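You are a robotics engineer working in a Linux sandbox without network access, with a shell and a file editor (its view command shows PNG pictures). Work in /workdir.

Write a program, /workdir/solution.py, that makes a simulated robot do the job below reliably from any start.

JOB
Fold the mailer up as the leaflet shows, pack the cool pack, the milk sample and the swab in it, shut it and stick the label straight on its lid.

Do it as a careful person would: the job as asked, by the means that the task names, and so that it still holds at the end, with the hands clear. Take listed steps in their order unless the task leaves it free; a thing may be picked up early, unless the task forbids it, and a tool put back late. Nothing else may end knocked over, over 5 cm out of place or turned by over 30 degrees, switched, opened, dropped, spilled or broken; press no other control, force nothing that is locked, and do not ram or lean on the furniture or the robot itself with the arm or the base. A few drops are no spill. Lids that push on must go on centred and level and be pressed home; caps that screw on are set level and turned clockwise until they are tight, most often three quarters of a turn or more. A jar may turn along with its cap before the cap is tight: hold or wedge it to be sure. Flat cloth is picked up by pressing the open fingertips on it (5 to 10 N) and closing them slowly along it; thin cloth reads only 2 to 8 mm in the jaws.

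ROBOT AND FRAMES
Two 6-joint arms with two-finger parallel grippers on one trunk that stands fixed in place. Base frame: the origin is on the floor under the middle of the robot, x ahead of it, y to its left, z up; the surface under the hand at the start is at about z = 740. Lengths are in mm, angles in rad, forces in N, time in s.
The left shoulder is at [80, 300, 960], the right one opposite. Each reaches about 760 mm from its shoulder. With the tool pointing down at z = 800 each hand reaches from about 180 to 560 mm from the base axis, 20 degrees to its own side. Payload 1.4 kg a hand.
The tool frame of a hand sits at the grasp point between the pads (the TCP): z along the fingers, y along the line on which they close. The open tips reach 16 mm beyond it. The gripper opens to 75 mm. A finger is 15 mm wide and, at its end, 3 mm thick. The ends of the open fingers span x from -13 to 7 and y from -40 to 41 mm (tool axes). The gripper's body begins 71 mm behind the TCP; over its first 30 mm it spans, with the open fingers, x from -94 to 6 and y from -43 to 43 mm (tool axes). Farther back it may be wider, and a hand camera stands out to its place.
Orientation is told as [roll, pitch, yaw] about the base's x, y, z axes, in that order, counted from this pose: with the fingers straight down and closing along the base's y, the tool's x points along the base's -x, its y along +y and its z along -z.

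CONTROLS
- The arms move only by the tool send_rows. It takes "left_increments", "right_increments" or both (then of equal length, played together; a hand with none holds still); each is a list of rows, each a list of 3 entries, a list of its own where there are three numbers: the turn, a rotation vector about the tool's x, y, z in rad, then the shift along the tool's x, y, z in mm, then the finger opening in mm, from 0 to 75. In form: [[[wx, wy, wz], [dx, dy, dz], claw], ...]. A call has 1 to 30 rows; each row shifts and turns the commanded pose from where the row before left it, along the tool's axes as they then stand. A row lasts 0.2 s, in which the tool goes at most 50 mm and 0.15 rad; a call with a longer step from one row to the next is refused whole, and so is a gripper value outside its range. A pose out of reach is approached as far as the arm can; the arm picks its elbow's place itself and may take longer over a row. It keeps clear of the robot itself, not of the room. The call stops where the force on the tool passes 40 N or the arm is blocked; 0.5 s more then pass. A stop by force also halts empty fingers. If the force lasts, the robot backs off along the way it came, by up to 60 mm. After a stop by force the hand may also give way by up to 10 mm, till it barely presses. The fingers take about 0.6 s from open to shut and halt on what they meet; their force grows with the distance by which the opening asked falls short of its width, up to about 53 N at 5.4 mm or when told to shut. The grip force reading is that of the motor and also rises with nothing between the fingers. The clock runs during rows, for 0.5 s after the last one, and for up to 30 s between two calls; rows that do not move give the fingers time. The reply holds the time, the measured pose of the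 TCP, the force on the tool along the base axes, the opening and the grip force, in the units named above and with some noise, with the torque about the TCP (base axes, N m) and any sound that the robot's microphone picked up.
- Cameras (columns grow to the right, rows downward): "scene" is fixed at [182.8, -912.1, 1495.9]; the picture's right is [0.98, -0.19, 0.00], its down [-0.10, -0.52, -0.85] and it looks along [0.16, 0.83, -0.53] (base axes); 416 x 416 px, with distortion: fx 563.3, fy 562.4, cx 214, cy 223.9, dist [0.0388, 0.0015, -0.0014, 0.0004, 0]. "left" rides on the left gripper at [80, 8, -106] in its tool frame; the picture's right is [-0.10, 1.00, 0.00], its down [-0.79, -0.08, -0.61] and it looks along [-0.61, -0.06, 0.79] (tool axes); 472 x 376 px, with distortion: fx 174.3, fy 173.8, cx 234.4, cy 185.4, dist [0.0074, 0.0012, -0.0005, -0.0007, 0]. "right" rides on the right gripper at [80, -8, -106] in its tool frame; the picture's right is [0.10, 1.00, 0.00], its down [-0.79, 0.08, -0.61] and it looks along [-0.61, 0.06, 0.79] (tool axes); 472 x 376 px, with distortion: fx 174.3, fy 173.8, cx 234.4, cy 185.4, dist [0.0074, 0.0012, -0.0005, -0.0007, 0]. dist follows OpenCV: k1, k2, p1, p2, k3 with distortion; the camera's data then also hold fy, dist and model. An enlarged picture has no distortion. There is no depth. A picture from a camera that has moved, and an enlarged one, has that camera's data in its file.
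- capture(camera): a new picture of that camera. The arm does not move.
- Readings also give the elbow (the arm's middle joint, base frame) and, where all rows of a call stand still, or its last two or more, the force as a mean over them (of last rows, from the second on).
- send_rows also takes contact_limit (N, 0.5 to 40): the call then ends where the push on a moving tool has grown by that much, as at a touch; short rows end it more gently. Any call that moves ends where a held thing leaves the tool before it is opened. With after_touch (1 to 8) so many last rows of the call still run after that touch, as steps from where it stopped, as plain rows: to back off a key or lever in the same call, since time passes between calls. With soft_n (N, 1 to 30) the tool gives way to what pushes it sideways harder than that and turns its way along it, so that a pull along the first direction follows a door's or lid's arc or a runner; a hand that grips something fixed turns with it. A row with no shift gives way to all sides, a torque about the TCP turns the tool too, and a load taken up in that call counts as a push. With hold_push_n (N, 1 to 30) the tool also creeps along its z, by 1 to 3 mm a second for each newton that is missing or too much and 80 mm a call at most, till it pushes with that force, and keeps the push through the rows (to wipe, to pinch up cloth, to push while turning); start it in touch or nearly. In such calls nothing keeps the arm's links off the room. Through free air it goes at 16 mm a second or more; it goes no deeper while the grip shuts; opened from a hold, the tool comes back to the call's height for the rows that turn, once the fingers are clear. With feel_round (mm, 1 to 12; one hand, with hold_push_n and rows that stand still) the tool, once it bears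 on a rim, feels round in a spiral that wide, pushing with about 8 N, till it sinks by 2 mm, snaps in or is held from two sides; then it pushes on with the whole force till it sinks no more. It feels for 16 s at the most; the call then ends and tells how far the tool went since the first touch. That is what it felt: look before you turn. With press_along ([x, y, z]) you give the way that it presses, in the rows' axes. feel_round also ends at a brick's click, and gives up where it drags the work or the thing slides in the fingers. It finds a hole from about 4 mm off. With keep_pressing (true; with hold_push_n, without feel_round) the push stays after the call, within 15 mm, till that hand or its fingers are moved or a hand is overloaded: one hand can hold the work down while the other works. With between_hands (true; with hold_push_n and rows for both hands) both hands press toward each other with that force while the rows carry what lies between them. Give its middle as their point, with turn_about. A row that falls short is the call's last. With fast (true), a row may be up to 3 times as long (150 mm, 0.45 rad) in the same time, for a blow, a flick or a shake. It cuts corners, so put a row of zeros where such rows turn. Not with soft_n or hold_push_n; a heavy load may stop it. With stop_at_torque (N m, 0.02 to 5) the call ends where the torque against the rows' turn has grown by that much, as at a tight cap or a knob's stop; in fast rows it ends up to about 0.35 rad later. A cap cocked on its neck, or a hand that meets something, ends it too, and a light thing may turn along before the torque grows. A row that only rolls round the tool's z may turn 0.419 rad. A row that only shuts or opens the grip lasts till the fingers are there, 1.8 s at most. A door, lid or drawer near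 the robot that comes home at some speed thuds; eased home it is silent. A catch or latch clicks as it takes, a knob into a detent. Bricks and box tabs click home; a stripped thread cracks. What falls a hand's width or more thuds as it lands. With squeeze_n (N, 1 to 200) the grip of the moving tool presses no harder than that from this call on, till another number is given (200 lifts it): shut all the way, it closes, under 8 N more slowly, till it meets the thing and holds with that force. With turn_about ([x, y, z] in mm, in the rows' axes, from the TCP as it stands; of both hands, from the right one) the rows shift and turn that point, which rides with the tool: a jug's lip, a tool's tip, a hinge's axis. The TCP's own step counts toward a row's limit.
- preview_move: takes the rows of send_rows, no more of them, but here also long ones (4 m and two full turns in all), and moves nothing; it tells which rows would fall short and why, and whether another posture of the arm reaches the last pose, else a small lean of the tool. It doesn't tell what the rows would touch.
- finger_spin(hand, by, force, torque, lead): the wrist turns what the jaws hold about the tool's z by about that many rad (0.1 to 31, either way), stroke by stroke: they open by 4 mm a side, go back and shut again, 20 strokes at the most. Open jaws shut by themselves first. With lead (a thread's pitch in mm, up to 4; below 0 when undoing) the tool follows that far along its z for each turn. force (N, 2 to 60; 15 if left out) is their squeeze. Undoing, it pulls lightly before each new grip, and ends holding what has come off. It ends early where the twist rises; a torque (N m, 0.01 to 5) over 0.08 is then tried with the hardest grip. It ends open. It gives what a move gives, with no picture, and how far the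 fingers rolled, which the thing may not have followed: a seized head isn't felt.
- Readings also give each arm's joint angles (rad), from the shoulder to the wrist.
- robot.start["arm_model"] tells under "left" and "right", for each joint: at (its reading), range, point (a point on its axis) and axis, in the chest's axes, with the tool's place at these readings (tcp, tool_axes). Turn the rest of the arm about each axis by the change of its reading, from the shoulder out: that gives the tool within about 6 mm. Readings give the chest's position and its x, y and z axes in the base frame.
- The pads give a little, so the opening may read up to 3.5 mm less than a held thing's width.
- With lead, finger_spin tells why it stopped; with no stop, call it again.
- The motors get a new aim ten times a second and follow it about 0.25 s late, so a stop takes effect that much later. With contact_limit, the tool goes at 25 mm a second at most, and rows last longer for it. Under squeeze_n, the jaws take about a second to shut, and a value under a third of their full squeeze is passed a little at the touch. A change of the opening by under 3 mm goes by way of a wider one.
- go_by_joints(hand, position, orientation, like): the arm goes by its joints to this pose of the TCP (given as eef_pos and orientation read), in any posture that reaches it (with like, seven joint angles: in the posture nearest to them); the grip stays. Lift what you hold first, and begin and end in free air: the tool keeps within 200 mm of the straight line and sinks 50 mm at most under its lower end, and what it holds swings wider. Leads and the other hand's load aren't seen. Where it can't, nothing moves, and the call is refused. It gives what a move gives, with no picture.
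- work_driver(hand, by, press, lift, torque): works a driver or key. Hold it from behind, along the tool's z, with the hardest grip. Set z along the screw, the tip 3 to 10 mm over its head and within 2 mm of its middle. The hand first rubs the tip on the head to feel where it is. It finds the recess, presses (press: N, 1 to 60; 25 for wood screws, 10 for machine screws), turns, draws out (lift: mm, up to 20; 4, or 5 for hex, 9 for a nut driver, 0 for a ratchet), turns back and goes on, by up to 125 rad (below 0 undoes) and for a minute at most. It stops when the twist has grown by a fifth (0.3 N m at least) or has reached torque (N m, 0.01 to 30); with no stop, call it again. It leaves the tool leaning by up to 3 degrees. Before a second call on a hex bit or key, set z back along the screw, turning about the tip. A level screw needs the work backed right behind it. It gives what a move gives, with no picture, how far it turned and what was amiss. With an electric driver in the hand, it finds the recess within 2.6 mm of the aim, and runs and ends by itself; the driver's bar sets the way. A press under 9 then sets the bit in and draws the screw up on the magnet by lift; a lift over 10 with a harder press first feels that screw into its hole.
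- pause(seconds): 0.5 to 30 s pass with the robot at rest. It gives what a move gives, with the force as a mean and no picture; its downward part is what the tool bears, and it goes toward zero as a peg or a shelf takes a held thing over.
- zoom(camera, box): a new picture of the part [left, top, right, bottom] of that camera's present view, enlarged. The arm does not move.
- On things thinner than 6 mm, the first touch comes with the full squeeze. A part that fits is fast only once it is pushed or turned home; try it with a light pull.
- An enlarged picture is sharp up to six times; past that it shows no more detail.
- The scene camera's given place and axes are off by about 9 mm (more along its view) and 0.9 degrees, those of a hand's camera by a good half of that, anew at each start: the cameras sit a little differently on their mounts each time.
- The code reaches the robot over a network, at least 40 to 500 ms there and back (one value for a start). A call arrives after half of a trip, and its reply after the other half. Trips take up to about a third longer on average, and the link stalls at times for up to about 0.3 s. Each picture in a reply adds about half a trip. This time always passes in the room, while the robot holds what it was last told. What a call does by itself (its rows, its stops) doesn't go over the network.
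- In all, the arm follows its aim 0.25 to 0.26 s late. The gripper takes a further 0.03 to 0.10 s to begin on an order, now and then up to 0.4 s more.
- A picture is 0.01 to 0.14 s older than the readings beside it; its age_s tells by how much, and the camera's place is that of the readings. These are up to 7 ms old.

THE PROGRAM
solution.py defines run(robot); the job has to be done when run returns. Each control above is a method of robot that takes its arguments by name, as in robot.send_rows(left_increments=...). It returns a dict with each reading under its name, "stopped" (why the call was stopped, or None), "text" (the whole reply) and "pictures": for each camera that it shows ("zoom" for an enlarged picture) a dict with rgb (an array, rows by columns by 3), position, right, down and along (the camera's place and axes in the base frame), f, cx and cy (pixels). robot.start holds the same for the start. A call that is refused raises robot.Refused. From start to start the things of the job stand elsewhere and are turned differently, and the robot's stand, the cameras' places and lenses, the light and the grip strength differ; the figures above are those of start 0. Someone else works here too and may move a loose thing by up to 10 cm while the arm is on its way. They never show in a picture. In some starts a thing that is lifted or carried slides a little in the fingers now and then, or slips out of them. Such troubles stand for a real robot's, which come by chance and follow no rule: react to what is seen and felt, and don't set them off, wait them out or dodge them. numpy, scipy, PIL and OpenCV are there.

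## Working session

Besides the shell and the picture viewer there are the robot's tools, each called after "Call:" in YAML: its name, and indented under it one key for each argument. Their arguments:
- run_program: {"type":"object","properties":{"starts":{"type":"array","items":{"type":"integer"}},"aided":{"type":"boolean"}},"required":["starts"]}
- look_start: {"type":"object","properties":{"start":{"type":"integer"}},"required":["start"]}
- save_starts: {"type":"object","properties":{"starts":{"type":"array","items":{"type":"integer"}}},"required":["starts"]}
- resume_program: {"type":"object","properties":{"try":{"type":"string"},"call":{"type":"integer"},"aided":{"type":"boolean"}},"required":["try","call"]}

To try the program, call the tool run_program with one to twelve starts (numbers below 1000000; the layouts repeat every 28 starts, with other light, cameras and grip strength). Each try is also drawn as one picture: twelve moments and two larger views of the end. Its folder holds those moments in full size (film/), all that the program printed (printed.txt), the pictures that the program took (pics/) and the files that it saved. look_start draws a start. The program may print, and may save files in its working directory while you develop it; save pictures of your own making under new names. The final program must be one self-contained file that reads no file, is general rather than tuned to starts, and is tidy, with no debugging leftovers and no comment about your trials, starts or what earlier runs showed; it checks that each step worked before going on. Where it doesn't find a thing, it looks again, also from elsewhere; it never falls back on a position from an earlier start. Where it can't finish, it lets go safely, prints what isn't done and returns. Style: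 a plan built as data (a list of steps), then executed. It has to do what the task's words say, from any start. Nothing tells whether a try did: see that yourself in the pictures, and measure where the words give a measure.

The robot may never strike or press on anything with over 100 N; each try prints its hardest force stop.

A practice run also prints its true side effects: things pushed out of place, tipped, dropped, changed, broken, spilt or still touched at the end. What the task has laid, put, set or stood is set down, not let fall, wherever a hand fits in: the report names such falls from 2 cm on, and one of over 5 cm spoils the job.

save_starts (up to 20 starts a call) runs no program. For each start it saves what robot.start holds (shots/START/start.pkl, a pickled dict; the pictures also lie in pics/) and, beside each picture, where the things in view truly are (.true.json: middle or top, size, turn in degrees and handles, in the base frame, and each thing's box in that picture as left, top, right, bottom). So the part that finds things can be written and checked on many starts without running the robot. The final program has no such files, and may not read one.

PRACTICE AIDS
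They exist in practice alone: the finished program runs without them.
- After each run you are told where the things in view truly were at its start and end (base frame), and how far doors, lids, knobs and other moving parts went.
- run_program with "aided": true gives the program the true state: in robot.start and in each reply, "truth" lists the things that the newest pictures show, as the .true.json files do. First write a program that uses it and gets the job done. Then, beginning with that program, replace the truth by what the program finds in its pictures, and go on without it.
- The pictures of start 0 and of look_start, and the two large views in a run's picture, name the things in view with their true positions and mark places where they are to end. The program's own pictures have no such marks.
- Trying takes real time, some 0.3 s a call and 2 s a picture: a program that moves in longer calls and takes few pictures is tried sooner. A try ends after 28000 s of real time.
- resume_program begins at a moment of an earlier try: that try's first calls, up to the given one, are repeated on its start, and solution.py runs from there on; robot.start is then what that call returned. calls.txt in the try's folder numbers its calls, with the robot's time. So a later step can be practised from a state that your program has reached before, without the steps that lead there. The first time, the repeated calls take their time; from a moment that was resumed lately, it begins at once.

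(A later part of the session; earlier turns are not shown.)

```bash
cd /workdir; cat src/a_geometry.py src/d_rig.py
```

```text
"""Fold a mailer, pack it, shut it and label it.

Lengths are in mm, forces in N, angles in degrees unless they are joint angles or
rotation vectors.  The mailer's frame has its origin on the table under the middle of
the floor panel, u toward the lid, v to the left and z up.
"""
import re
from collections import namedtuple
from contextlib import suppress

import cv2
import numpy as np
from scipy.ndimage import gaussian_filter, gaussian_filter1d, map_coordinates
from scipy.optimize import least_squares
from scipy.spatial import cKDTree
from scipy.spatial.transform import Rotation


class Trouble(Exception):
    """Something did not go as the step needs it."""


class NoRoute(Trouble):
    """A hand can't get there from where it is."""


# ---------------------------------------------------------------- geometry

def vec(*values):
    return np.array(values, float)


U, V, UP, NONE = vec(1, 0, 0), vec(0, 1, 0), vec(0, 0, 1), vec(0, 0, 0)
TABLE = 740.0


def sin(degrees):
    return np.sin(np.radians(degrees))


def cos(degrees):
    return np.cos(np.radians(degrees))


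def wrap(degrees, period=360):
    return (degrees + period / 2) % period - period / 2


def norm(v):
    return float(np.linalg.norm(v))


def unit(v):
    return v / np.maximum(np.linalg.norm(v, axis=-1, keepdims=True), 1e-9)


def cross(a, b):
    ahead, behind = [1, 2, 0], [2, 0, 1]
    return a[..., ahead] * b[..., behind] - a[..., behind] * b[..., ahead]


def rot(rotvec):
    return cv2.Rodrigues(np.asarray(rotvec, float))[0]


def rotvec_of(R):
    return Rotation.from_matrix(R).as_rotvec()


def about(axis, degrees):
    return rot(axis * np.radians(degrees))


def pose(p=NONE, R=np.eye(3)):
    M = np.eye(4)
    M[:3, :3], M[:3, 3] = R, p
    return M


def inverse(M):
    return pose(-M[:3, 3] @ M[:3, :3], M[:3, :3].T)


def apply(M, points):
    return np.asarray(points, float) @ M[:3, :3].T + M[:3, 3]


def twist(x):
    return pose(x[3:6], rot(x[:3]))


def blend(A, B, t):
    turn = rotvec_of(A[:3, :3].T @ B[:3, :3])
    return pose(A[:3, 3] * (1 - t) + B[:3, 3] * t, A[:3, :3] @ rot(turn * t))


def on_table(x, y, yaw):
    return pose((x, y, TABLE), about(UP, yaw))


def heading(M):
    return np.degrees(np.arctan2(M[1, 0], M[0, 0]))


FINGERS_DOWN = np.diag([-1.0, 1, -1])


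def stance(yaw=0, lean_u=0, lean_v=0):
    """Fingers down, turned by yaw, with the hand's body leaning toward +u and +v."""
    up = unit(vec(np.tan(np.radians(lean_u)), np.tan(np.radians(lean_v)), 1))
    lean = rot(unit(cross(UP, up)) * np.arccos(up[2]))
    return lean @ about(UP, yaw) @ FINGERS_DOWN


def spaced(a, b, step):
    """Points from a to b, both included, at most step apart."""
    return np.linspace(a, b, int(np.ceil(norm(np.subtract(b, a)) / step)) + 1)


def lattice(low, high, step):
    """A grid of points over a rectangle or a box, indexed like its axes."""
    axes = (np.arange(a, b + step / 2, step) for a, b in zip(low, high))
    return np.stack(np.meshgrid(*axes, indexing="ij"), -1)


def within(polygon, points):
    """Which of the points lie in the polygon."""
    a, b = polygon, np.roll(polygon, -1, 0)
    x, y = points[:, :1], points[:, 1:2]
    slope = (b[:, 0] - a[:, 0]) / (b[:, 1] - a[:, 1] + 1e-9)
    crossed = ((a[:, 1] > y) != (b[:, 1] > y)) & (x < a[:, 0] + (y - a[:, 1]) * slope)
    return crossed.sum(1) % 2 == 1


def sleeve(sections, step):
    """Points on a solid given by rectangles (z, x0, x1, y0, y1)."""
    points = []
    for lower, upper in zip(sections, sections[1:]):
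        for z, x0, x1, y0, y1 in spaced(lower, upper, step):
            corners = np.array([(x0, y0, z), (x1, y0, z), (x1, y1, z), (x0, y1, z)])
            points += [spaced(a, b, step) for a, b in zip(corners, np.roll(corners, 1, 0))]
    for z, x0, x1, y0, y1 in (sections[0], sections[-1]):
        points += [spaced((x0, y, z), (x1, y, z), step) for y in spaced(y0, y1, step)]
    return np.vstack(points)


def block(length, width, height, step=10):
    """Points on a box that stands on the origin."""
    return sleeve([(z, -length / 2, length / 2, -width / 2, width / 2) for z in (0, height)], step)


# ---------------------------------------------------------------- moving

# A waypoint of the fingertips; what is left out stays as it was.
At = namedtuple("At", "p R grip push", defaults=(None,) * 4)
# One row of a move: the pose asked for, the fingertips' aim, the opening and the push.
Order = namedtuple("Order", "sent aim grip push")

HAND_GAP, LINK_GAP, THING_GAP = 18, 22, 14


def row_between(A, B, grip):
    change = inverse(A) @ B
    return [rotvec_of(change[:3, :3]).tolist(), change[:3, 3].tolist(), float(grip)]


def rows_needed(A, B, shift, turn):
    return max(norm(B[:3, 3] - A[:3, 3]) / shift, norm(rotvec_of(A[:3, :3].T @ B[:3, :3])) / turn)


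def camera_place(picture):
    axes = np.array([picture["right"], picture["down"], picture["along"]]).T
    return pose(picture["position"], Rotation.from_matrix(axes).as_matrix())


class Rig:
    """Moves the fingertips along waypoints, and finds free routes between them."""

    def __init__(self, robot):
        self.robot, self.reading, self.clicks = robot, robot.start, 0
        self.left, self.right = Arm("left"), Arm("right")
        self.arm = {1: self.left, -1: self.right}
        self.lens = robot.start["pictures"]
        for arm in self.arm.values():
            arm.mount = inverse(self.read(arm)) @ camera_place(self.lens[arm.name])
            self.take_stock(arm)

    def call(self, name, **arguments):
        try:
            reply = getattr(self.robot, name)(**arguments)
        except self.robot.Refused as refusal:
            raise Trouble(f"{name} was refused: {refusal}")
        if "left_eef_pos" in reply:
            self.reading = reply
            self.clicks += str(reply.get("heard", "")).count("click")
        return reply

    def picture(self, camera, box=None):
        if box is None:
            return self.call("capture", camera=camera)["pictures"][camera]
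        return self.call("zoom", camera=camera, box=[int(side) for side in box])["pictures"]["zoom"]

    def read(self, arm):
        turn = Rotation.from_euler("xyz", self.reading[arm.name + "_orientation"])
        return pose(self.reading[arm.name + "_eef_pos"], turn.as_matrix() @ FINGERS_DOWN)

    def tip(self, arm):
        return arm.tip_at(arm.joints(self.read(arm)))

    def felt(self, arm):
        return arm.felt(self.read(arm))

    def width(self, arm):
        return self.reading[arm.name + "_gripper_width"]

    def take_stock(self, arm):
        arm.sent, arm.aim, arm.push = self.read(arm), self.tip(arm), NONE

    def rein_in(self, arm):
        """After a stop it isn't known exactly what an arm was last told; this tells it anew."""
        self.take_stock(arm)
        with suppress(Trouble):
            self.call("go_by_joints", hand=arm.name, position=list(self.reading[arm.name + "_eef_pos"]),
                      orientation=list(self.reading[arm.name + "_orientation"]))
            arm.astray = False

    def wait(self, seconds):
        self.call("pause", seconds=seconds)

    def move(self, paths, frame=np.eye(4), step=30, **options):
        """Plays each arm's waypoints (given in frame) together, step mm in a row at most."""
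        now, orders = {arm: (arm.aim, arm.grip, arm.push) for arm in paths}, []
        for i in range(max(map(len, paths.values()))):
            then, count = {}, 1
            for arm, (tip, grip, push) in now.items():
                at = paths[arm][min(i, len(paths[arm]) - 1)]
                then[arm] = (pose(tip[:3, 3] if at.p is None else apply(frame, at.p),
                                  tip[:3, :3] if at.R is None else frame[:3, :3] @ at.R),
                             grip if at.grip is None else at.grip,
                             push if at.push is None else frame[:3, :3] @ at.push)
                count = max(count, rows_needed(tip, then[arm][0], step, 0.12), norm(then[arm][2] - push) / 3)
            for t in np.linspace(0, 1, int(np.ceil(count - 1e-6)) + 1)[1:]:
                orders.append({})
                for arm in paths:
                    (A, g0, f0), (B, g1, f1) = now[arm], then[arm]
                    state = blend(A, B, t), g0 + (g1 - g0) * t, f0 + (f1 - f0) * t
                    orders[-1][arm] = Order(arm.command(*state), *state)
            now = then
        self.play(orders, options)

    def play(self, orders, options):
        """Sends the orders as rows.  A stop makes both arms forget what they were told."""
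        while orders:
            rows, played = {arm.name + "_increments": [] for arm in orders[0]}, []
            while orders and len(played) < 30:
                need = max(rows_needed(arm.sent, order.sent, 49, 0.145) for arm, order in orders[0].items())
                for arm, order in orders[0].items():
                    sent = blend(arm.sent, order.sent, 1 / max(np.ceil(need), 1))
                    rows[arm.name + "_increments"].append(row_between(arm.sent, sent, order.grip))
                    arm.sent, arm.aim, arm.grip, arm.push = order._replace(sent=sent)
                played.append(orders[0] if need > 1 else orders.pop(0))
            reply = self.call("send_rows", **rows, **options)
            stopped = reply["stopped"] or ("out of reach" if "out of reach" in reply["text"] else "")
            if stopped:
                idle = {arm: Order(arm.sent, arm.aim, arm.grip, arm.push) for arm in self.arm.values()}
                for arm in self.arm.values():
                    arm.astray = True
                    if reply["stopped"] or f"{arm.name} hand out of reach" in reply["text"]:
                        self.take_stock(arm)
                if "left the tool" not in stopped:
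                    raise Trouble(f"a move ended early ({stopped})")
                done = int(re.search(r"row (\d+)", reply["text"])[1])
                orders = [idle | order for order in played[min(done, len(played) - 1):] + orders]

    def beside(self, arm):
        partner = self.arm[-arm.side]
        return cKDTree(partner.outline(partner.aim, partner.grip)), partner.links(partner.aim)

    def crowded(self, arm, tip, grip):
        """Whether the other arm is near this pose."""
        other, links = self.beside(arm)
        return arm.gap(tip, grip, other) < 40 or arm.link_gap(tip, links) < 55

    def allowed(self, arm, route):
        """Whether the robot itself would follow the route."""
        route = route[::-1][::len(route) // 30 + 1][::-1]
        sent = [arm.sent] + [arm.command(M, arm.grip, NONE) for M in route]
        rows = [row_between(A, B, arm.grip) for A, B in zip(sent, sent[1:])]
        return "fall short" not in self.call("preview_move", **{arm.name + "_increments": rows})["text"]

    def route(self, arm, goal, grip, things, gap=THING_GAP):
        """A short route that is nowhere tighter than it has to be at its own ends.

        It leaves and arrives in a straight line, and goes by the joints in between.
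        """
        things, (other, links) = cKDTree(things), self.beside(arm)
        start, goal = (arm.tip_at(arm.joints(arm.command(end, grip, NONE))) for end in (arm.aim, goal))
        grip = max(grip, arm.grip)

        def room(tip):
            hand = apply(tip, arm.hand(grip))
            return vec(arm.gap(tip, grip, other) - HAND_GAP, arm.link_gap(tip, links) - LINK_GAP,
                       arm.gap(tip, grip, things) - gap, hand[:, 2].min() - TABLE - gap, off_beam(hand).min() - 20)

        def sidings(end, count):
            """Straight ways from an end that lose no room, each with its last posture."""
            least, found = room(end).clip(None, 0) - 2.5, [([end], arm.posture(end))]
            toward = unit((vec(60, 300 * arm.side, 0) - end[:3, 3]) * (1, 1, 0))
            for way in (UP, -end[:3, 2], unit(UP + toward), unit(UP + V * arm.side), unit(UP - U),
                        unit(UP + U), V * arm.side)[:count]:
                line = [end]
                for far in (5, 11, 19, 32, 48, 66, 86, 108, 130, 150):
                    line = line + [pose(way * far) @ end]
                    if (room(line[-1]) < least).any():
                        break
                    if far in (32, 66, 108, 150) and arm.reaches(line[-1], 2, grip):
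                        found.append((line, arm.posture(line[-1])))
            return [(line, q) for line, q in found if room(line[-1]).min() > -3] or found

        def distance(a, b):
            return norm((a - b) * (450, 450, 350, 230, 180, 130))

        def swing(a, b):
            return np.linspace(a, b, 2 + int(distance(a, b) / 20))[1:]

        def length(line):
            return norm(line[-1][:3, 3] - line[0][:3, 3])

        def proposals(count, spreads):
            leaving, arriving, found = sidings(start, count), sidings(goal, count), {}
            for spread in spreads:
                (out, a), (back, b) = (ways[chance.integers(len(ways))] for ways in (leaving, arriving))
                via = a + (b - a) * chance.random(6) + chance.normal(0, spread, 6) if spread else (a + b) / 2
                via = np.clip(via, JOINT_LOW + 0.1, JOINT_HIGH - 0.1)
                found[round(length(out) + length(back) + distance(a, via) + distance(via, b), 3)] = out, a, via, b, back
            return [found[cost] for cost in sorted(found)]

        chance, wide = np.random.default_rng(0), np.repeat([0, 0.15, 0.3, 0.5], 200)
        for count, spreads, slack in ((0, [0], 3), (1, [0] * 80, 3), (7, wide, 3), (7, wide, 8)):
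            refused = 0
            for out, a, via, b, back in proposals(count, spreads):
                postures = np.vstack([swing(a, via), swing(via, b)])
                least = np.minimum(room(out[-1]), room(back[-1])).clip(None, 0) - slack
                if (count > 1 or least.min() > -7) and all((room(arm.tip_at(q)) > least).all() for q in chance.permutation(postures)):
                    route = out[2::2] + [arm.tip_at(q) for q in postures[-3::-2][::-1]] + back[::-2]
                    if self.allowed(arm, route):
                        return route
                    if (refused := refused + 1) > 7:
                        break
        raise NoRoute(f"no free route for the {arm.name} hand")

    def travel(self, arm, goal, grip, things, gap=THING_GAP):
        if arm.astray:
            self.rein_in(arm)
        route = self.route(arm, goal, grip, things, gap)
        self.move({arm: [At(M[:3, 3], M[:3, :3], grip, NONE) for M in route]}, step=44)
```

```bash
cd /workdir; cat dev/h.py; cat tmp/ed.py; cat tmp/br.sh; cat tmp/tr.py; cat tmp/build.py
```

```text
"""development harness: logs against the truth"""
import sys,os,pickle,re,traceback,inspect,time,glob,copy
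sys.path.insert(0,'/workdir/dev')
from sol import *
import sol
np.set_printoptions(precision=1,suppress=True,linewidth=200)
TN={'mailer front wall':'front','mailer back wall':'back','mailer lid':'lid','mailer tuck flap':'tuck'}
for n,s in(('left',1),('right',-1)):
    for a,b in(('front ear','front ear'),('back ear','back ear'),('lid wing','wing'),('outer wall','outer'),('wall top','top'),('inner wall','inner')): TN[f'mailer {n} {a}']=(b,s)
def short(k): return k if isinstance(k,str) else 'lr'[k[1]<0]+''.join(w[0] for w in k[0].split())
LOG=None
def log(*a):
    global LOG
    if LOG is None: LOG=open('log.txt','w')
    print(re.sub(r'\[ ','[',re.sub(' +',' ',' '.join(map(str,a)))).replace('. ',' ').replace('.]',']'),file=LOG,flush=True)
def true_place(tr):
    A=[];B=[]
    for t in tr:
        k=TN.get(t['name'])
        if k and PANELS[k].parent=='floor': A.append(PANELS[k].hinge[:2]); B.append(t['pivot'][:2])
    if len(A)<2:
        m=[t for t in tr if t['name']=='mailer']
        return on_table(*m[0]['centre'][:2],m[0]['yaw']+90) if m else None
    A=np.array(A);B=np.array(B,float); a=A-A.mean(0); b=B-B.mean(0); th=np.arctan2((a[:,0]*b[:,1]-a[:,1]*b[:,0]).sum(),(a*b).sum())
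    return on_table(*(B.mean(0)-rot([0,0,th])[:2,:2]@A.mean(0)),np.degrees(th))
def xyy(D): return '(%.1f,%.1f,%.1f)'%(D[0,3],D[1,3],heading(D))
class DevRig(Rig):
    n=0; job=None; ang={}; things={}; P=None; shown={}; gauge=np.eye(4); chop=0; last=None; verbose=1
    def absorb(s,r):
        if r.get('truth'):
            tr=r['truth']; s.ang={**s.ang,**{TN[t['name']]:t['now'] for t in tr if t['name'] in TN}}
            s.things={**s.things,**{t['name']:t for t in tr if t['name'] not in TN}}
            P=true_place(tr)
            if P is not None: s.P=P
    def call(s,name,**k):
        s.n+=1
        try: r=Rig.call(s,name,**k)
        except Trouble as e: s.n-=0; log('   REFUSED',e); raise
        s.absorb(r)
        if name=='preview_move':
            if 'fall short' in r['text']: log('   pv',r['text'][:200].replace('\n',' '))
        else:
            ex=[l for l in r['text'].split('\n') if not l.startswith(('left_','right_','time','chest','stops so far','left joints','right joints'))]
            if ex and 'time' in r and name in('send_rows','pause','go_by_joints'): log('   !!',str(ex)[:200])
        return r
    def picture(s,*a):
        s.last=Rig.picture(s,*a); return s.last
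    def true_box(s): return Mailer(s.gauge@s.P,s.ang)
    def true_thing(s,n):
        t=s.things[n]; return s.gauge@pose((*t['centre'][:2],t['centre'][2]-(ITEMS[n].height/2 if n in ITEMS else 0)),about(UP,t['yaw']+90*(n=='label')))
    def state(s):
        new={k:v for k,v in s.ang.items() if abs(v-s.shown.get(k,0))>1.5}
        o=' '.join(f'{short(k)}={v:.0f}' for k,v in new.items()); s.shown={**s.shown,**new}
        if s.P is not None and s.job.box:
            D=inverse(s.job.box.place)@s.gauge@s.P
            if norm(D[:2,3])>2 or abs(heading(D))>1.2: o='M(%.0f,%.0f,%.0f) '%(D[0,3],D[1,3],heading(D))+o
        m=s.things.get('mailer')
        if m and m['tilt']: o=f"t{m['tilt']} "+o
        return o
    def move(s,paths,*a,**k):
        n=max(map(len,paths.values())); fs=[]; f=sys._getframe(1)
        while f and len(fs)<7: fs.append(f.f_code.co_name); f=f.f_back
        if s.chop and n>s.chop and 'travel' not in fs[:2]:
            for i in range(0,n,s.chop): s.move({h:p[i:i+s.chop] or [At()] for h,p in paths.items()},*a,**k)
            return
        tag=[f for f in fs if f not in('go','both','move','play')][0]
        try: Rig.move(s,paths,*a,**k)
        finally:
            j=s.job
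            if j.box and j.label is not None and s.verbose:
                old=s.shown; st=s.state()
                if tag not in('travel','lift_off') or old!=s.shown: log(s.n,tag,*[f"{a.name[0]}{j.where(a)[:3,3].round()}e{(j.where(a)-j.aimed(a))[:3,3].round()}"+(f"d{norm((a.sent-s.read(a))[:3,3]):.0f}" if norm((a.sent-s.read(a))[:3,3])>12 else '')+(f"g{s.width(a)}" if a.grip>0 or s.width(a)>.3 else '') for a in paths],'|',st)
sol.Rig=DevRig
class Dev(Job):
    kept=[]
    def view(s,arm,*a,**k):
        v=Job.view(s,arm,*a,**k); v.raw=(s.rig.n,arm.name,{k:x for k,x in s.rig.last.items()},v.place.copy(),v.tint,v.slack,np.packbits(v.hidden)); return v
    def dump(s,tag,views,**more):
        r=s.rig; pickle.dump(dict(views=[v.raw for v in views if hasattr(v,'raw')],ang=r.ang,P=r.P,gauge=r.gauge,things=r.things,**more),open(f'{tag}{r.n:04d}.pkl','wb'))
    def save(s,tag=''):
        r=s.rig.robot; rd=s.rig.reading; s.rig.robot=None; s.rig.reading=None
        pickle.dump(s,open(f'state{s.rig.n}.pkl','wb')); s.rig.robot=r; s.rig.reading=rd; log('=====',s.rig.n,tag,'t=%.0f cpu=%.0f'%(rd['time'],time.process_time()))
BRIEF=None
def brief(*a):
    global BRIEF
    if BRIEF is None: BRIEF=open('brief.txt','w')
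    print(*a,file=BRIEF,flush=True); log('##',*a)
class Watch(Dev):
    """the real job, compared with the truth; cheat mends what the eyes get wrong"""
    cheat=1
    def calibrate_arms(s):
        Dev.calibrate_arms(s); r=s.rig
        if r.P is not None: r.gauge=s.box.place@inverse(r.P); brief('gauge',xyy(inverse(r.P)@s.box.place))
    def survey_table(s):
        Dev.survey_table(s); s.views=[]; brief('edge',s.edge,'leaflet',xyy(s.leaflet),*[n[:4]+xyy(inverse(s.rig.true_thing(n))@P) for n,P in s.items.items() if n in s.rig.things])
    def scan(s,*a):
        v=Dev.scan(s,*a); s.dump('scan',v); return v
    def inspect(s,arm,n,place):
        P=Dev.inspect(s,arm,n,place); r=s.rig
        if n in r.things:
            T=r.true_thing(n); brief(' ',r.n,'inspect',n,xyy(inverse(T)@P),'moved %.0f'%norm((P-place)[:2,3]))
            if s.cheat and norm((T-P)[:2,3])>12: brief('  FIX'); return T
        return P
    def track(s,views,far):
        prior=copy.deepcopy(s.box); s.dump('look',views,prior=prior,unsure=s.unsure,far=far); t=time.time(); ok=Dev.track(s,views,far); r=s.rig
        if r.P is None: return ok
        T=r.true_box(); D=inverse(T.place)@s.box.place; bad={k:s.box.angles[k]-T.angles[k] for k in NAMES if abs(s.box.angles[k]-T.angles[k])>(8 if k[0] in('top','inner') else 4)}
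        fix=s.cheat and (not ok or norm(D[:2,3])>4 or abs(heading(D))>2.5 or any(abs(bad.get(k,0))>10 for k in s.unsure))
        brief(' ',r.n,'look','' if ok else 'UNSURE',xyy(D),'drift%.0f'%norm((T.place-prior.place)[:2,3]),' '.join(f'{short(k)}={T.angles[k]:.0f}' for k in s.unsure),'| err',' '.join(f'{short(k)}{v:+.0f}' for k,v in bad.items()),'FIX'*bool(fix))
        if fix: s.box=T; return True
        return ok
    def slide(s,route): brief(' ',s.rig.n,'slide to',xyy(route[-1])); Dev.slide(s,route)
    def carry(s,n,g):
        Dev.carry(s,n,g)
        if n in s.rig.things: brief(' ',s.rig.n,'carried',n,xyy(s.items[n]),'err',xyy(inverse(s.items[n])@s.rig.true_thing(n)),'tilt',s.rig.things[n]['tilt'])
def play_plan(j,first=0,last=99):
    sol.print=lambda *a:brief('  TROUBLE',j.rig.n,blame()[:230])
    for i,st in list(enumerate(PLAN))[first:last]:
        if i>1: j.save(f'before {i}')
        brief(i,st.words,'@',j.rig.n)
        if not j.perform(st._replace(action=getattr(type(j),st.action.__name__))): brief('GAVE UP'); break
    j.stand_back(); r=j.rig
    if r.P is not None:
        T=r.true_box(); brief('END cpu%.0f'%time.process_time(),' '.join(f'{short(k)}={v:.0f}' for k,v in T.angles.items()),*[n[:4]+xyy(inverse(T.place)@r.true_thing(n)) for n in [*ITEMS,'label'] if n in r.things])
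def unraw(raw):
    n,name,p,place,white,slack,hid=raw; v=View(p,place.copy(),white-white[1],slack); v.hidden=np.unpackbits(hid)[:v.red.size].reshape(v.red.shape); v.rgb=p['rgb']; v.name=name; return v
def begin(robot,state=None,cls=Dev):
    if state:
        j=pickle.load(open(glob.glob(f'/workdir/runs/{state[0]}*/state{state[1]}.pkl')[0],'rb')); j.rig.robot=robot; j.rig.reading=robot.start; j.__class__=cls; return j
    j=cls(robot); j.rig.job=j; j.rig.absorb(robot.start); return j
def blame(): return ''.join(traceback.format_exc().splitlines(True)[-1:]).strip()+' @ '+' < '.join(f'{f.name}:{f.lineno}' for f in traceback.extract_tb(sys.exc_info()[2])[::-1])
def guarded(f):
    def run(robot):
        try: f(robot)
        except Exception: brief('CRASH',blame())
    return run
import sys,glob
def sub(a,b,n=1):
    fs=[f for f in glob.glob('/workdir/src/*.py')+['/workdir/dev/h.py'] if a in open(f).read()]
    assert len(fs)==1,(len(fs),a[:80])
    s=open(fs[0]).read(); assert n is None or s.count(a)==n,(s.count(a),a[:80]); open(fs[0],'w').write(s.replace(a,b))
def method(name,new):
    """replace a def (by exact 'def name(' ) with new text"""
    import re
    fs=[f for f in glob.glob('/workdir/src/*.py') if re.search(r'^ {0,4}def '+name+r'\(',open(f).read(),re.M)]
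    assert len(fs)==1,(fs,name)
    L=open(fs[0]).read().split('\n'); i=[k for k,l in enumerate(L) if re.match(r' {0,4}def '+name+r'\(',l)]; assert len(i)==1,i; i=i[0]
    ind=len(L[i])-len(L[i].lstrip()); j=i+1
    while j<len(L) and (not L[j].strip() or len(L[j])-len(L[j].lstrip())>ind): j+=1
    while not L[j-1].strip(): j-=1
    new=new.strip('\n')
    L[i:j+(0 if new else 1)]=new.split('\n') if new else []; open(fs[0],'w').write('\n'.join(L))
def build():
    exec(open('/workdir/tmp/build.py').read())
#!/bin/bash
# compact brief
for d in "$@"; do for f in /workdir/runs/$d*/brief.txt; do echo "== $(basename $(dirname $f))"; sed -e 's/sol.Trouble: //; s/sol.NoRoute: //; s/ < perform:[0-9]*//; s/ | err *$//; s/^  *//; s/\.0\b//g' -e 's/^\([0-9]*\) [a-z].* @ \([0-9]*\)$/#\1@\2/' $f | cut -c1-200 | awk '/^#/{printf "\n%s ",$0;next}{printf "%s; ",$0}END{print ""}'; done; done
"""only what went wrong"""
import sys,glob,re,os,time
for d in sys.argv[1:]:
  for f in sorted(glob.glob(f'/workdir/runs/{d}*/brief.txt'),key=lambda f:int(f.split('start')[-1].split('/')[0])):
    out=[]; step=''; slides=0; n=0
    for l in open(f):
        l=re.sub(r'\.0\b','',l.strip()); m=re.match(r'(\d+) [a-z].* @ (\d+)$',l)
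        if m and not l.startswith('TROUBLE'): step=m[1]; n=m[2]; continue
        if 'slide to' in l: slides+=1
        if l.startswith('TROUBLE'):
            l=re.sub(r'sol\.\w+: |the |:\d+| < (move|go|both|play|perform|check\w*|travel)(?=:)|; the commanded.*one\)|a move ended early ','',l[8:]); l=l.replace('@ play','@').replace(' < ','<'); out.append(f'#{step} {l[:110]}')
        elif 'FIX' in l or 'UNSURE' in l or l.startswith('CRASH'): out.append(f'#{step} '+re.sub(' +',' ',l)[:200 if 'CRASH' in l else 90])
        elif l.startswith('END'): out.append(l if 'GAVE' not in ''.join(out) else l[:10])
        elif l.startswith('GAVE'): out.append('GAVE UP')
    o2=[]
    for o in out:
        if not o2 or re.sub(r'\d+','',o)!=re.sub(r'\d+','',o2[-1].rstrip('+')): o2.append(o)
        else: o2[-1]+='+'
    print('==',f.split('/')[-2],time.strftime('%H:%M',time.gmtime(os.path.getmtime(f))),f'last#{step}@{n} slides{slides}:',' ; '.join(o2))
import glob
s=''.join(open(f).read() for f in sorted(glob.glob('/workdir/src/*.py')))
open('/workdir/dev/sol.py','w').write(s.rstrip()+'\n')
```

```bash
cd /workdir; cat src/b_arm.py; sed -n 1,110p src/c_mailer.py
```

```text
# ---------------------------------------------------------------- the arms

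FOREARM, FOREARM_BEND = np.hypot(245, 60), np.arctan2(60, 245)
JOINT_LOW = vec(-2.583, -1.536, 0.45, -1.536, 0.035, -2.059)
JOINT_HIGH = vec(3.019, 2.059, 3.054, 1.536, 3.107, 2.059)
JOINT_STIFFNESS = vec(300, 300, 300, 13, 13, 11)
MOST_GIVE = 42   # an arm that trails its command by much more counts as blocked
JOINT_PLAY = vec(3, 4, 5, 6, 5, 6)
LINK_RADII = np.r_[[34] * 9, 52, [38] * 3, [36] * 3, [39] * 3]
TCP_TO_TIP = pose((0, 0, 16))
CAMERA_PLACE = vec(91, -8, -135)
NO_POINTS = np.zeros((0, 3))


def off_beam(points):
    """Distance from the cross beam that carries the arms; below zero inside it."""
    ahead, beyond = points[:, 0] - 165, abs(points[:, 2] - 827) - 40
    return np.hypot(ahead.clip(0), beyond.clip(0)) + np.maximum(ahead, beyond).clip(None, 0)


def finger_points(side, step):
    """One shut finger, seen from the fingertips."""
    sections = [(0, -5, 2.5), (-16, -19, 5), (-24, -25, 6.5), (-46, -43, 16), (-68, -94, 25),
                (-76, -94, 25)]
    return sleeve([(z, x, min(6, 5 - z / 16), 0, y * side) for z, x, y in sections], step)


class Arm:
    """Kinematics of one arm, what it was last told, and where that truly puts its fingertips."""

    FINGERS = {(side, fine): finger_points(side, 2 if fine else 11)
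               for side in (1, -1) for fine in (True, False)}

    def __init__(self, name):
        self.name, self.side = name, 1 if name == "left" else -1
        self.faults = FAULTS_USUAL.copy()
        self.sent = self.aim = self.mount = None
        self.push, self.grip = NONE, 75.0
        self.engaged = self.astray = False
        x, y, z = CAMERA_PLACE * (1, self.side, 1)
        self.body = np.vstack([
            sleeve([(-76, -94, 6, -43, 43), (-98, -94, 6, -43, 43)], 15),
            sleeve([(-98, -72, -16, -28, 28), (-205, -72, -16, -28, 28)], 15),
            block(36, 32, 36, 18) + (x, y, z - 18), spaced((-16, y, z), (x, y, z), 9)])
        self.load = NO_POINTS

    def chain(self, q):
        """Tool pose, joint points and joint axes at these joint angles."""
        s = self.side
        R1 = rot(UP * -s * q[0])
        R2, R3, R4 = (R1 @ rot(V * a) for a in np.cumsum(q[1:4]))
        R6 = R4 @ rot(U * -s * (q[4] - np.pi / 2)) @ rot(UP * -s * q[5])
        points = np.cumsum([(60, 300 * s, 960), 20 * R1[:, 0], 264 * R2[:, 2],
                            R3 @ (-60, 0, 245), 74 * R4[:, 2], NONE], 0)
        axes = np.array([-s * UP, R1[:, 1], R1[:, 1], R1[:, 1], -s * R4[:, 0], -s * R6[:, 2]])
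        return pose(points[5] + R6 @ (44, 0, 166.3), R6), points, axes

    def joints(self, M):
        """Joint angles for a tool pose; out of reach, the elbow comes out overstretched."""
        s, x, z = self.side, M[:3, 0], M[:3, 2]
        wrist = M[:3, 3] - 166.3 * z - 44 * x - (60, 300 * s, 960)
        out = unit(wrist * (1, 1, 0))
        pitch = np.arctan2(z @ out, z[2]) % (2 * np.pi)
        r, h = wrist @ out - 20 - 74 * np.sin(pitch), wrist[2] - 74 * np.cos(pitch)
        stretch = (r * r + h * h - 264 ** 2 - FOREARM ** 2) / (528 * FOREARM)
        elbow = np.arccos(min(max(stretch, -1), 0.99)) - 7 * min(max(stretch - 0.99, 0), 0.2)
        shoulder = np.arctan2(r, h) - np.arctan2(FOREARM * np.sin(elbow), 264 + FOREARM * np.cos(elbow))
        x0 = np.cos(pitch) * out - np.sin(pitch) * UP
        return vec(-s * np.arctan2(out[1], out[0]), shoulder, elbow + FOREARM_BEND,
                   pitch - shoulder - elbow - FOREARM_BEND,
                   np.pi / 2 + s * np.arcsin(z[1] * out[0] - z[0] * out[1]),
                   -s * np.arctan2(x @ cross(z, x0), x @ x0))

    def slack(self, q, grip):
        """How far a posture is from each joint's limits, in degrees, and from the beam, in mm."""
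        M, points, _ = self.chain(q)
        hand = off_beam(apply(M @ TCP_TO_TIP, self.hand(grip))).min()
        return np.r_[np.degrees(q - JOINT_LOW), np.degrees(JOINT_HIGH - q), hand, off_beam(points[4:5]) - 32]

    def reaches(self, tip, margin, grip=0):
        return self.slack(self.posture(tip), grip).min() > margin

    def weight(self, q):
        """Torque of the arm's own weight on each joint."""
        M, points, axes = self.chain(q)
        places = np.vstack([(points[1:4] + points[2:5]) / 2, points[4] + np.outer((20, 90), M[:3, 2])])
        moments = (places - points[:, None]) * vec(1.2, 0.9, 0.45, 0.4, 0.6)[:, None] * 9.81e-3
        moments = (moments * (np.arange(1, 6) >= np.arange(6)[:, None])[..., None]).sum(1)
        return moments[:, 0] * axes[:, 1] - moments[:, 1] * axes[:, 0]

    def true_tool(self, q, faults=None, weight=None):
        """Where the tool truly is when the joints read q."""
        faults = self.faults if faults is None else faults
        weight = self.weight(q) if weight is None else weight
        stand = pose((300, 0, 800)) @ twist(faults[18:24]) @ pose((-300, 0, -800))
        return stand @ self.chain(q + faults[:6] + faults[12:18] * weight)[0]

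    def true_tip(self, read):
        return self.tip_at(self.joints(read))

    def levers(self, q):
        """Joint torque for each newton at the fingertips."""
        M, points, axes = self.chain(q)
        return cross(axes, (apply(M, (0, 0, 16)) - points) / 1000)

    def tip_at(self, q):
        return self.true_tool(q) @ TCP_TO_TIP

    def camera(self, q, faults=None, weight=None):
        """Where the hand's camera truly is when the joints read q."""
        faults = self.faults if faults is None else faults
        return self.true_tool(q, faults, weight) @ self.mount @ twist(faults[6:12])

    def sighting(self, target, R, distance):
        """The fingertips' pose from which the camera has target in the part of its view that is free."""
        eye = (inverse(TCP_TO_TIP) @ self.mount)[:3, 3]
        return pose(target - R @ (eye + distance * vec(-sin(14), 0, cos(14))), R)

    def posture(self, tip):
        """The joint readings at which the fingertips truly are at tip."""
        q = self.joints(tip @ inverse(TCP_TO_TIP))
        for _ in range(3):
            q = self.joints(tip @ inverse(self.tip_at(q)) @ self.chain(q)[0])
        return q

    def command(self, tip, grip, push):
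        """The pose to ask for, so that the soft arm holds its tips at tip while pushing.

        Near the arm's limits the hand leans about its tips by as little as it has to.
        """
        def loaded(lean):
            q = self.posture(tip @ pose(R=about(lean, 1)))
            give = self.levers(q) @ push / JOINT_STIFFNESS
            return q + give * MOST_GIVE / max(1000 * norm(give @ self.levers(q)), MOST_GIVE)

        def strain(lean):
            return np.r_[lean, 10 * (self.slack(loaded(lean), grip) - 4).clip(None, 0)]

        q = loaded(NONE)
        if self.slack(q, grip).min() < 4:
            lean = least_squares(strain, NONE, ftol=1e-3, max_nfev=12).x
            q = loaded(lean)
            if norm(lean) > 16 or self.slack(q, grip).min() < 1:
                raise NoRoute(f"the {self.name} hand can't reach {tip[:3, 3].round()}")
        return self.chain(q)[0]

    def felt(self, read):
        """The push at the fingertips, told by how far the joints have given way."""
        q = self.joints(read)
        give = self.levers(q) / (JOINT_STIFFNESS * JOINT_PLAY)[:, None]
        return np.linalg.lstsq(give, (self.joints(self.sent) - q) / JOINT_PLAY, rcond=None)[0]

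    def fingers(self, grip, fine=False):
        return np.vstack([self.FINGERS[side, fine] + V * side * grip / 2 for side in (1, -1)])

    def hand(self, grip):
        return np.vstack([self.fingers(grip), self.body, self.load])

    def links(self, tip):
        """Points along the middle of the forearm, the wrist and the wrist's motor."""
        _, points, axes = self.chain(self.joints(tip @ inverse(TCP_TO_TIP)))
        return np.vstack([np.linspace(points[2], points[3], 9), np.linspace(points[3], points[4], 4),
                          points[4] + np.outer((22, 44, 66), axes[4] * self.side),
                          points[4] + np.outer((25, 50, 75), tip[:3, 2])])

    def gap(self, tip, grip, tree):
        """Distance from the hand and forearm to the nearest point of the tree."""
        to_hand = tree.query(apply(tip, self.hand(grip)), distance_upper_bound=40)[0]
        to_links = tree.query(self.links(tip), distance_upper_bound=80)[0] - 38
        return min(to_hand.min(), to_links.min(), 40)

    def link_gap(self, tip, others):
        """Distance between this arm's links and the other arm's."""
        between = np.linalg.norm(self.links(tip)[:, None] - others, axis=2)
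        return (between - LINK_RADII - LINK_RADII[:, None]).min()

    def outline(self, tip, grip):
        """Points on the hand and forearm, as an obstacle for the other arm."""
        round_links = self.links(tip)[:, None] + 36 * np.vstack([np.eye(3), -np.eye(3)])
        return np.vstack([apply(tip, self.hand(grip)), round_links.reshape(-1, 3)])


# What an arm's readings are off by: joint offsets, camera mount, sag under weight, stand.
FAULTS_USUAL = np.r_[np.zeros(12), 0, 0.001, 0, 0.011, 0, 0, np.zeros(6)]
FAULTS_SPREAD = np.r_[[0.05] * 6, [0.007] * 3, 4, 4, 8,
                      0.001, 0.002, 0.003, 0.008, 0.005, 0.001, [0.005] * 3, [8] * 3]


# ---------------------------------------------------------------- the mailer

CARD = 2.8
CREASE_STIFFNESS = 0.026   # N mm for each mm of crease and each degree from its rest

Panel = namedtuple("Panel", "parent hinge out crease outline")


def mirrored(half):
    return half + [(u, -v) for u, v in reversed(half) if v]


def blank_panels():
    """Each panel as it lies in the flat blank; it folds up about hinge, across out."""
    notch = [(-109, 0), (-110.5, 5.5), (-114.5, 9.5), (-120, 11)]
    tuck_corner = [(273, 76), (281, 74.5), (288, 70), (292.5, 63), (294, 55)]
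    panels = {
        "floor": (None, NONE, U, 0, mirrored([(-59, 90.6), (59, 90.6)])),
        "front": ("floor", -59 * U, -U, 177, mirrored(notch + [(-120, 88.5), (-59, 88.5)])),
        "back": ("floor", 59 * U, U, 177, mirrored([(59, 88.5), (120, 88.5)])),
        "lid": ("back", 120 * U, U, 162, mirrored([(120, 81), (235, 81)])),
        "tuck": ("lid", 235 * U, U, 152, mirrored([(235, 76)] + tuck_corner))}
    ear = [(62, 87.6), (118, 87.6), (116, 119), (101.5, 143.5), (66, 143.5), (62, 139.5)]
    wing = [(124.5, 79.5), (126.5, 90), (131, 99), (141, 110), (156, 122), (175, 132.5),
            (213.5, 132.5), (231, 79.5)]
    for s in (1, -1):
        for name, parent, u, v, crease, outline in [
                ("front ear", "front", -90, 87.6, 56, [(-u, v) for u, v in ear]),
                ("back ear", "back", 90, 87.6, 56, ear),
                ("wing", "lid", 185, 79.5, 106, wing),
                ("outer", "floor", 0, 90.6, 122, [(-61, 90.6), (61, 90.6), (61, 151.3), (-61, 151.3)]),
                ("top", ("outer", s), 0, 151.3, 122, [(-59, 151.3), (59, 151.3), (57, 158.8), (-57, 158.8)]),
                ("inner", ("top", s), 0, 158.8, 114, [(-57, 158.8), (57, 158.8), (54, 219.5), (-54, 219.5)])]:
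            panels[name, s] = (parent, vec(u, v * s, 0), V * s, crease, [(u, v * s) for u, v in outline])
    return {name: Panel(parent, hinge + UP * CARD / 2, out, crease, np.array(outline, float))
            for name, (parent, hinge, out, crease, outline) in panels.items()}


PANELS = blank_panels()
NAMES = list(PANELS)


def lineage(name):
    """A panel and those whose folding moves it."""
    return [name] + lineage(PANELS[name].parent) if name else []


def offspring(name):
    """A panel and those that its folding moves."""
    return [other for other in NAMES if name in lineage(other)]


def strip(s):
    """The three panels that are rolled into the double wall on side s."""
    return [("outer", s), ("top", s), ("inner", s)]


# The folds in which a strip's three panels stay by themselves.
STRIP_LIFTED = [(0, top, top / 5) for top in range(0, 25, 4)]
STRIP_SPRUNG = [(outer, *curl) for outer in range(5, 66, 5) for curl in ((15, 3), (30, 5), (42, 35), (50, 62))]
STRIP_LOCKED = (90, 90, 90)


def title(name):
    return name if isinstance(name, str) else ("left " if name[1] > 0 else "right ") + name[0]


def panel_points(outline, step=8):
    grid = lattice(outline.min(0) + step / 2, outline.max(0), step).reshape(-1, 2)
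    rim = [spaced(a, b, step) for a, b in zip(outline, np.roll(outline, 1, 0))]
    flat = np.vstack([grid[within(outline, grid)]] + rim)
    return np.c_[flat, np.full(len(flat), CARD / 2)]


def blank_chart():
    """The number of the panel at each millimetre of the flat blank, counted from (-300, -300)."""
    chart = np.full((601, 601), -1, np.int32)
    for number, panel in enumerate(PANELS.values()):
        cv2.fillPoly(chart, [(panel.outline[:, ::-1] + 300).round().astype(np.int32)], number)
    return chart


def panel_at(points, chart=blank_chart()):
    cells = (np.nan_to_num(points[..., :2]) + 300.5).clip(0, 600).astype(int)
    return chart[cells[..., 0], cells[..., 1]]


def blank_rims(step=7):
    """Points along the sides of all panels: the panel's number, the point and the way outward."""
    rims = []
    for number, panel in enumerate(PANELS.values()):
        for a, b in zip(panel.outline, np.roll(panel.outline, 1, 0)):
            out = unit(b - a)[::-1] * (1, -1)
            out = -out if within(panel.outline, np.array([(a + b) / 2 + out]))[0] else out
            count = int(norm(b - a) / step)
            rims += [(number, *(a + (b - a) * (i + 0.5) / count), CARD / 2, *out, 0) for i in range(count)]
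    rims = np.array(rims)
    return rims[:, 0].astype(int), rims[:, 1:4], rims[:, 4:]


# The edges that an eye can see: each one's panel, its point, the way across it in the
# eye's view, and whether it has something other than the mailer behind it.
Edges = namedtuple("Edges", "panel point across lone")


class Mailer:
    """Where the mailer lies, and how far each of its panels is folded."""

    POINTS = {name: panel_points(panel.outline) for name, panel in PANELS.items()}
    RIMS = blank_rims()
```

```bash
cd /workdir; grep -n "def prise" -A32 src_old/*.py | cut -c1-190 | head -120; ls tmp | head -100; ls dev
```

```text
src_old/g_job.py:57:    def prise(self, arm, holder, flap, hinge, reach, R, heights, thrust, enough=14):
src_old/g_job.py-58-        """Lifts an edge off the table: a finger thrusts against it and rises with it.
src_old/g_job.py-59-
src_old/g_job.py-60-        A lift that slips still leaves the edge a little higher, for a deeper bite at the next.
src_old/g_job.py-61-        """
src_old/g_job.py-62-        out, weight = PANELS[flap].out, holder.push @ self.box.place[:3, :3]
src_old/g_job.py-63-        edge = hinge + out * (reach + 2.5)
src_old/g_job.py-64-
src_old/g_job.py-65-        def at(z):
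src_old/g_job.py-66-            force = np.interp(z / reach, [0.3, 0.75], [thrust, thrust / 2.2])
src_old/g_job.py-67-            p = hinge + out * (np.sqrt(reach ** 2 - z ** 2) + 2.5 - 0.45 * force) + UP * z
src_old/g_job.py-68-            down = max(force * (z / reach - 0.2), 0) if z else 4.5
src_old/g_job.py-69-            return At(p, push=-out * force - UP * down), At(push=weight + 0.8 * force * out)
src_old/g_job.py-70-
src_old/g_job.py-71-        def play(pairs, step):
src_old/g_job.py-72-            self.both(dict(zip((arm, holder), zip(*pairs))), step)
src_old/g_job.py-73-
src_old/g_job.py-74-        self.reach(arm, edge + 6 * out + 14 * UP, R)
src_old/g_job.py-75-        for top in heights:
src_old/g_job.py-76-            self.go(arm, [At(edge + 6 * out + UP), At(edge + 5 * out, push=-6 * UP),
src_old/g_job.py-77-                          At(edge, push=-2 * out - 4.5 * UP)], 5)
src_old/g_job.py-78-            play([at(0)], 4)
src_old/g_job.py-79-            play([at(z) for z in spaced(0, top, 3.5)[1:]] + [(At(), At())] * 4, 8)
src_old/g_job.py-80-            play([(At(at(top)[0].p + 8 * out, push=NONE), At(push=weight)),
src_old/g_job.py-81-                  (At(edge + 8 * out + UP * top), At())], 8)
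src_old/g_job.py-82-            self.look()
src_old/g_job.py-83-            if apply(self.box.frame(flap), hinge + out * reach)[2] > enough:
src_old/g_job.py-84-                return
src_old/g_job.py-85-        raise Trouble(f"the {flap} would not come off the table")
src_old/g_job.py-86-
src_old/g_job.py-87-    def touching(self, arm, box, flap, spot, R, bite=0, grip=0):
src_old/g_job.py-88-        """Where the fingertips just bear on the outside of a flap; if open, the inner one does.
src_old/g_job.py-89-
--
src_old/g_job.py:167:    def prise_side(self, s):
src_old/g_job.py-168-        arm, holder = self.arm[s], self.arm[-s]
src_old/g_job.py-169-        self.press(holder, vec(0, -20 * s, 2.5), stance(0, 0, -10 * s), 15)
src_old/g_job.py-170-        self.prise(arm, holder, ("inner", s), vec(0, 149.5 * s, 0), 70, stance(0, 0, 3 * s), [55] * 5, 10)
src_old/g_job.py-171-        self.lift_off(arm, 25)
src_old/g_job.py-172-        self.lift_off(holder)
src_old/g_job.py-173-
src_old/g_job.py-174-    def swing_back(self, s, start, end):
src_old/g_job.py-175-        """Turns the back wall up by one of its ears, gripped firmly."""
src_old/g_job.py-176-        arm, ear = self.arm[s], ("back ear", s)
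src_old/g_job.py-177-
src_old/g_job.py-178-        def at(angle):
src_old/g_job.py-179-            F = self.box.bent({ear: 90, "back": angle}).frame(ear)
src_old/g_job.py-180-            return At(apply(F, (95, 124 * s, CARD / 2)), stance(0, start - angle + 3 * s))
src_old/g_job.py-181-
src_old/g_job.py-182-        first = at(start)
src_old/g_job.py-183-        self.reach(arm, first.p + 32 * UP, first.R, 36)
src_old/g_job.py-184-        self.go(arm, [first], 10)
src_old/g_job.py-185-        self.go(arm, [At(grip=0)] + [At()] * 3)
src_old/g_job.py-186-        if start:
src_old/g_job.py-187-            self.release(self.arm[-s])
src_old/g_job.py-188-        self.go(arm, [at(a) for a in spaced(start, end, 4)[1:]] + [At(push=-2 * UP)], 8)
src_old/g_job.py-189-        self.box.angles.update({ear: 90, "back": end})
src_old/g_job.py-190-
src_old/g_job.py-191-    def release(self, arm, grip=24, depth=40):
src_old/g_job.py-192-        """Opens the fingers and draws them back along themselves."""
src_old/g_job.py-193-        M = self.aimed(arm)
src_old/g_job.py-194-        self.go(arm, [At(grip=grip, push=NONE), At(), At(), At(M[:3, 3] - depth * M[:3, 2] + 10 * UP)], 12)
src_old/g_job.py-195-
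src_old/g_job.py-196-    def raise_back(self):
src_old/g_job.py-197-        self.swing_back(-1, 0, 45)
src_old/g_job.py-198-        self.swing_back(1, 45, 90)
src_old/g_job.py-199-        hinge, M = vec(59, 87.6, 0), self.aimed(self.left)
--
src_old/g_job2.py:39:    def prise(self, arm, holder, flap, hinge, reach, R, heights, thrust, enough=14):
src_old/g_job2.py-40-        """Lifts an edge off the table: a finger thrusts against it and rises with it.
src_old/g_job2.py-41-
src_old/g_job2.py-42-        A lift that slips still leaves the edge a little higher, for a deeper bite at the next.
src_old/g_job2.py-43-        """
src_old/g_job2.py-44-        out, weight = PANELS[flap].out, holder.push @ self.box.place[:3, :3]
src_old/g_job2.py-45-        edge = hinge + out * (reach + 2.5)
src_old/g_job2.py-46-
src_old/g_job2.py-47-        def at(z):
src_old/g_job2.py-48-            force = np.interp(z / reach, [0.3, 0.75], [thrust, thrust / 2.2])
src_old/g_job2.py-49-            p = hinge + out * (np.sqrt(reach ** 2 - z ** 2) + 2.5 - 0.45 * force) + UP * z
src_old/g_job2.py-50-            down = max(force * (z / reach - 0.2), 0) if z else 4.5
src_old/g_job2.py-51-            return At(p, push=-out * force - UP * down), At(push=weight + 0.8 * force * out)
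src_old/g_job2.py-52-
src_old/g_job2.py-53-        def play(pairs, step):
src_old/g_job2.py-54-            self.both(dict(zip((arm, holder), zip(*pairs))), step)
src_old/g_job2.py-55-
src_old/g_job2.py-56-        self.reach(arm, edge + 6 * out + 14 * UP, R)
src_old/g_job2.py-57-        for top in heights:
src_old/g_job2.py-58-            self.go(arm, [At(edge + 6 * out + UP), At(edge + 5 * out, push=-6 * UP),
src_old/g_job2.py-59-                          At(edge, push=-2 * out - 4.5 * UP)], 5)
src_old/g_job2.py-60-            play([at(0)], 4)
src_old/g_job2.py-61-            play([at(z) for z in spaced(0, top, 3.5)[1:]] + [(At(), At())] * 4, 8)
src_old/g_job2.py-62-            play([(At(at(top)[0].p + 8 * out, push=NONE), At(push=weight)),
src_old/g_job2.py-63-                  (At(edge + 8 * out + UP * top), At())], 8)
src_old/g_job2.py-64-            self.look()
src_old/g_job2.py-65-            if apply(self.box.frame(flap), hinge + out * reach)[2] > enough:
src_old/g_job2.py-66-                return
src_old/g_job2.py-67-        raise Trouble(f"the {flap} would not come off the table")
src_old/g_job2.py-68-
src_old/g_job2.py-69-    def touching(self, arm, box, flap, spot, R, bite=0, grip=0):
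src_old/g_job2.py-70-        """Where the fingertips just bear on the outside of a flap; if open, the inner one does.
src_old/g_job2.py-71-
--
src_old/g_job2.py:149:    def prise_side(self, s):
src_old/g_job2.py-150-        arm, holder = self.arm[s], self.arm[-s]
src_old/g_job2.py-151-        self.press(holder, vec(0, -20 * s, 2.5), stance(0, 0, -10 * s), 15)
src_old/g_job2.py-152-        self.prise(arm, holder, ("inner", s), vec(0, 149.5 * s, 0), 70, stance(0, 0, 3 * s), [55] * 5, 10)
src_old/g_job2.py-153-        self.lift_off(arm, 25)
src_old/g_job2.py-154-        self.lift_off(holder)
src_old/g_job2.py-155-
src_old/g_job2.py-156-    def swing_back(self, s, start, end):
src_old/g_job2.py-157-        """Turns the back wall up by one of its ears, gripped firmly."""
src_old/g_job2.py-158-        arm, ear = self.arm[s], ("back ear", s)
src_old/g_job2.py-159-
src_old/g_job2.py-160-        def at(angle):
src_old/g_job2.py-161-            F = self.box.bent({ear: 90, "back": angle}).frame(ear)
src_old/g_job2.py-162-            return At(apply(F, (95, 124 * s, CARD / 2)), stance(0, start - angle + 3 * s))
src_old/g_job2.py-163-
src_old/g_job2.py-164-        first = at(start)
src_old/g_job2.py-165-        self.reach(arm, first.p + 32 * UP, first.R, 36)
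src_old/g_job2.py-166-        self.go(arm, [first], 10)
a.py
b.py
beam.pkl
beam.py
blank.png
bound.pkl
br.sh
build.py
c.py
cal.pkl
cover.py
d.py
e.py
ed.py
k.py
keys.py
lay.py
layouts.pkl
log.txt
m1.png
m2.png
mont.py
o1
o2
prof
ready.py
rec.pkl
sv.py
t1.py
t2.py
t3.py
t4.py
t5.py
t6.py
top.py
tr.py
v.py
__pycache__
base0.py
cal0.py
calib.pkl
dry.py
full.py
h.py
scan.py
sol.py
vis0.py
x0.py
x1.py
```

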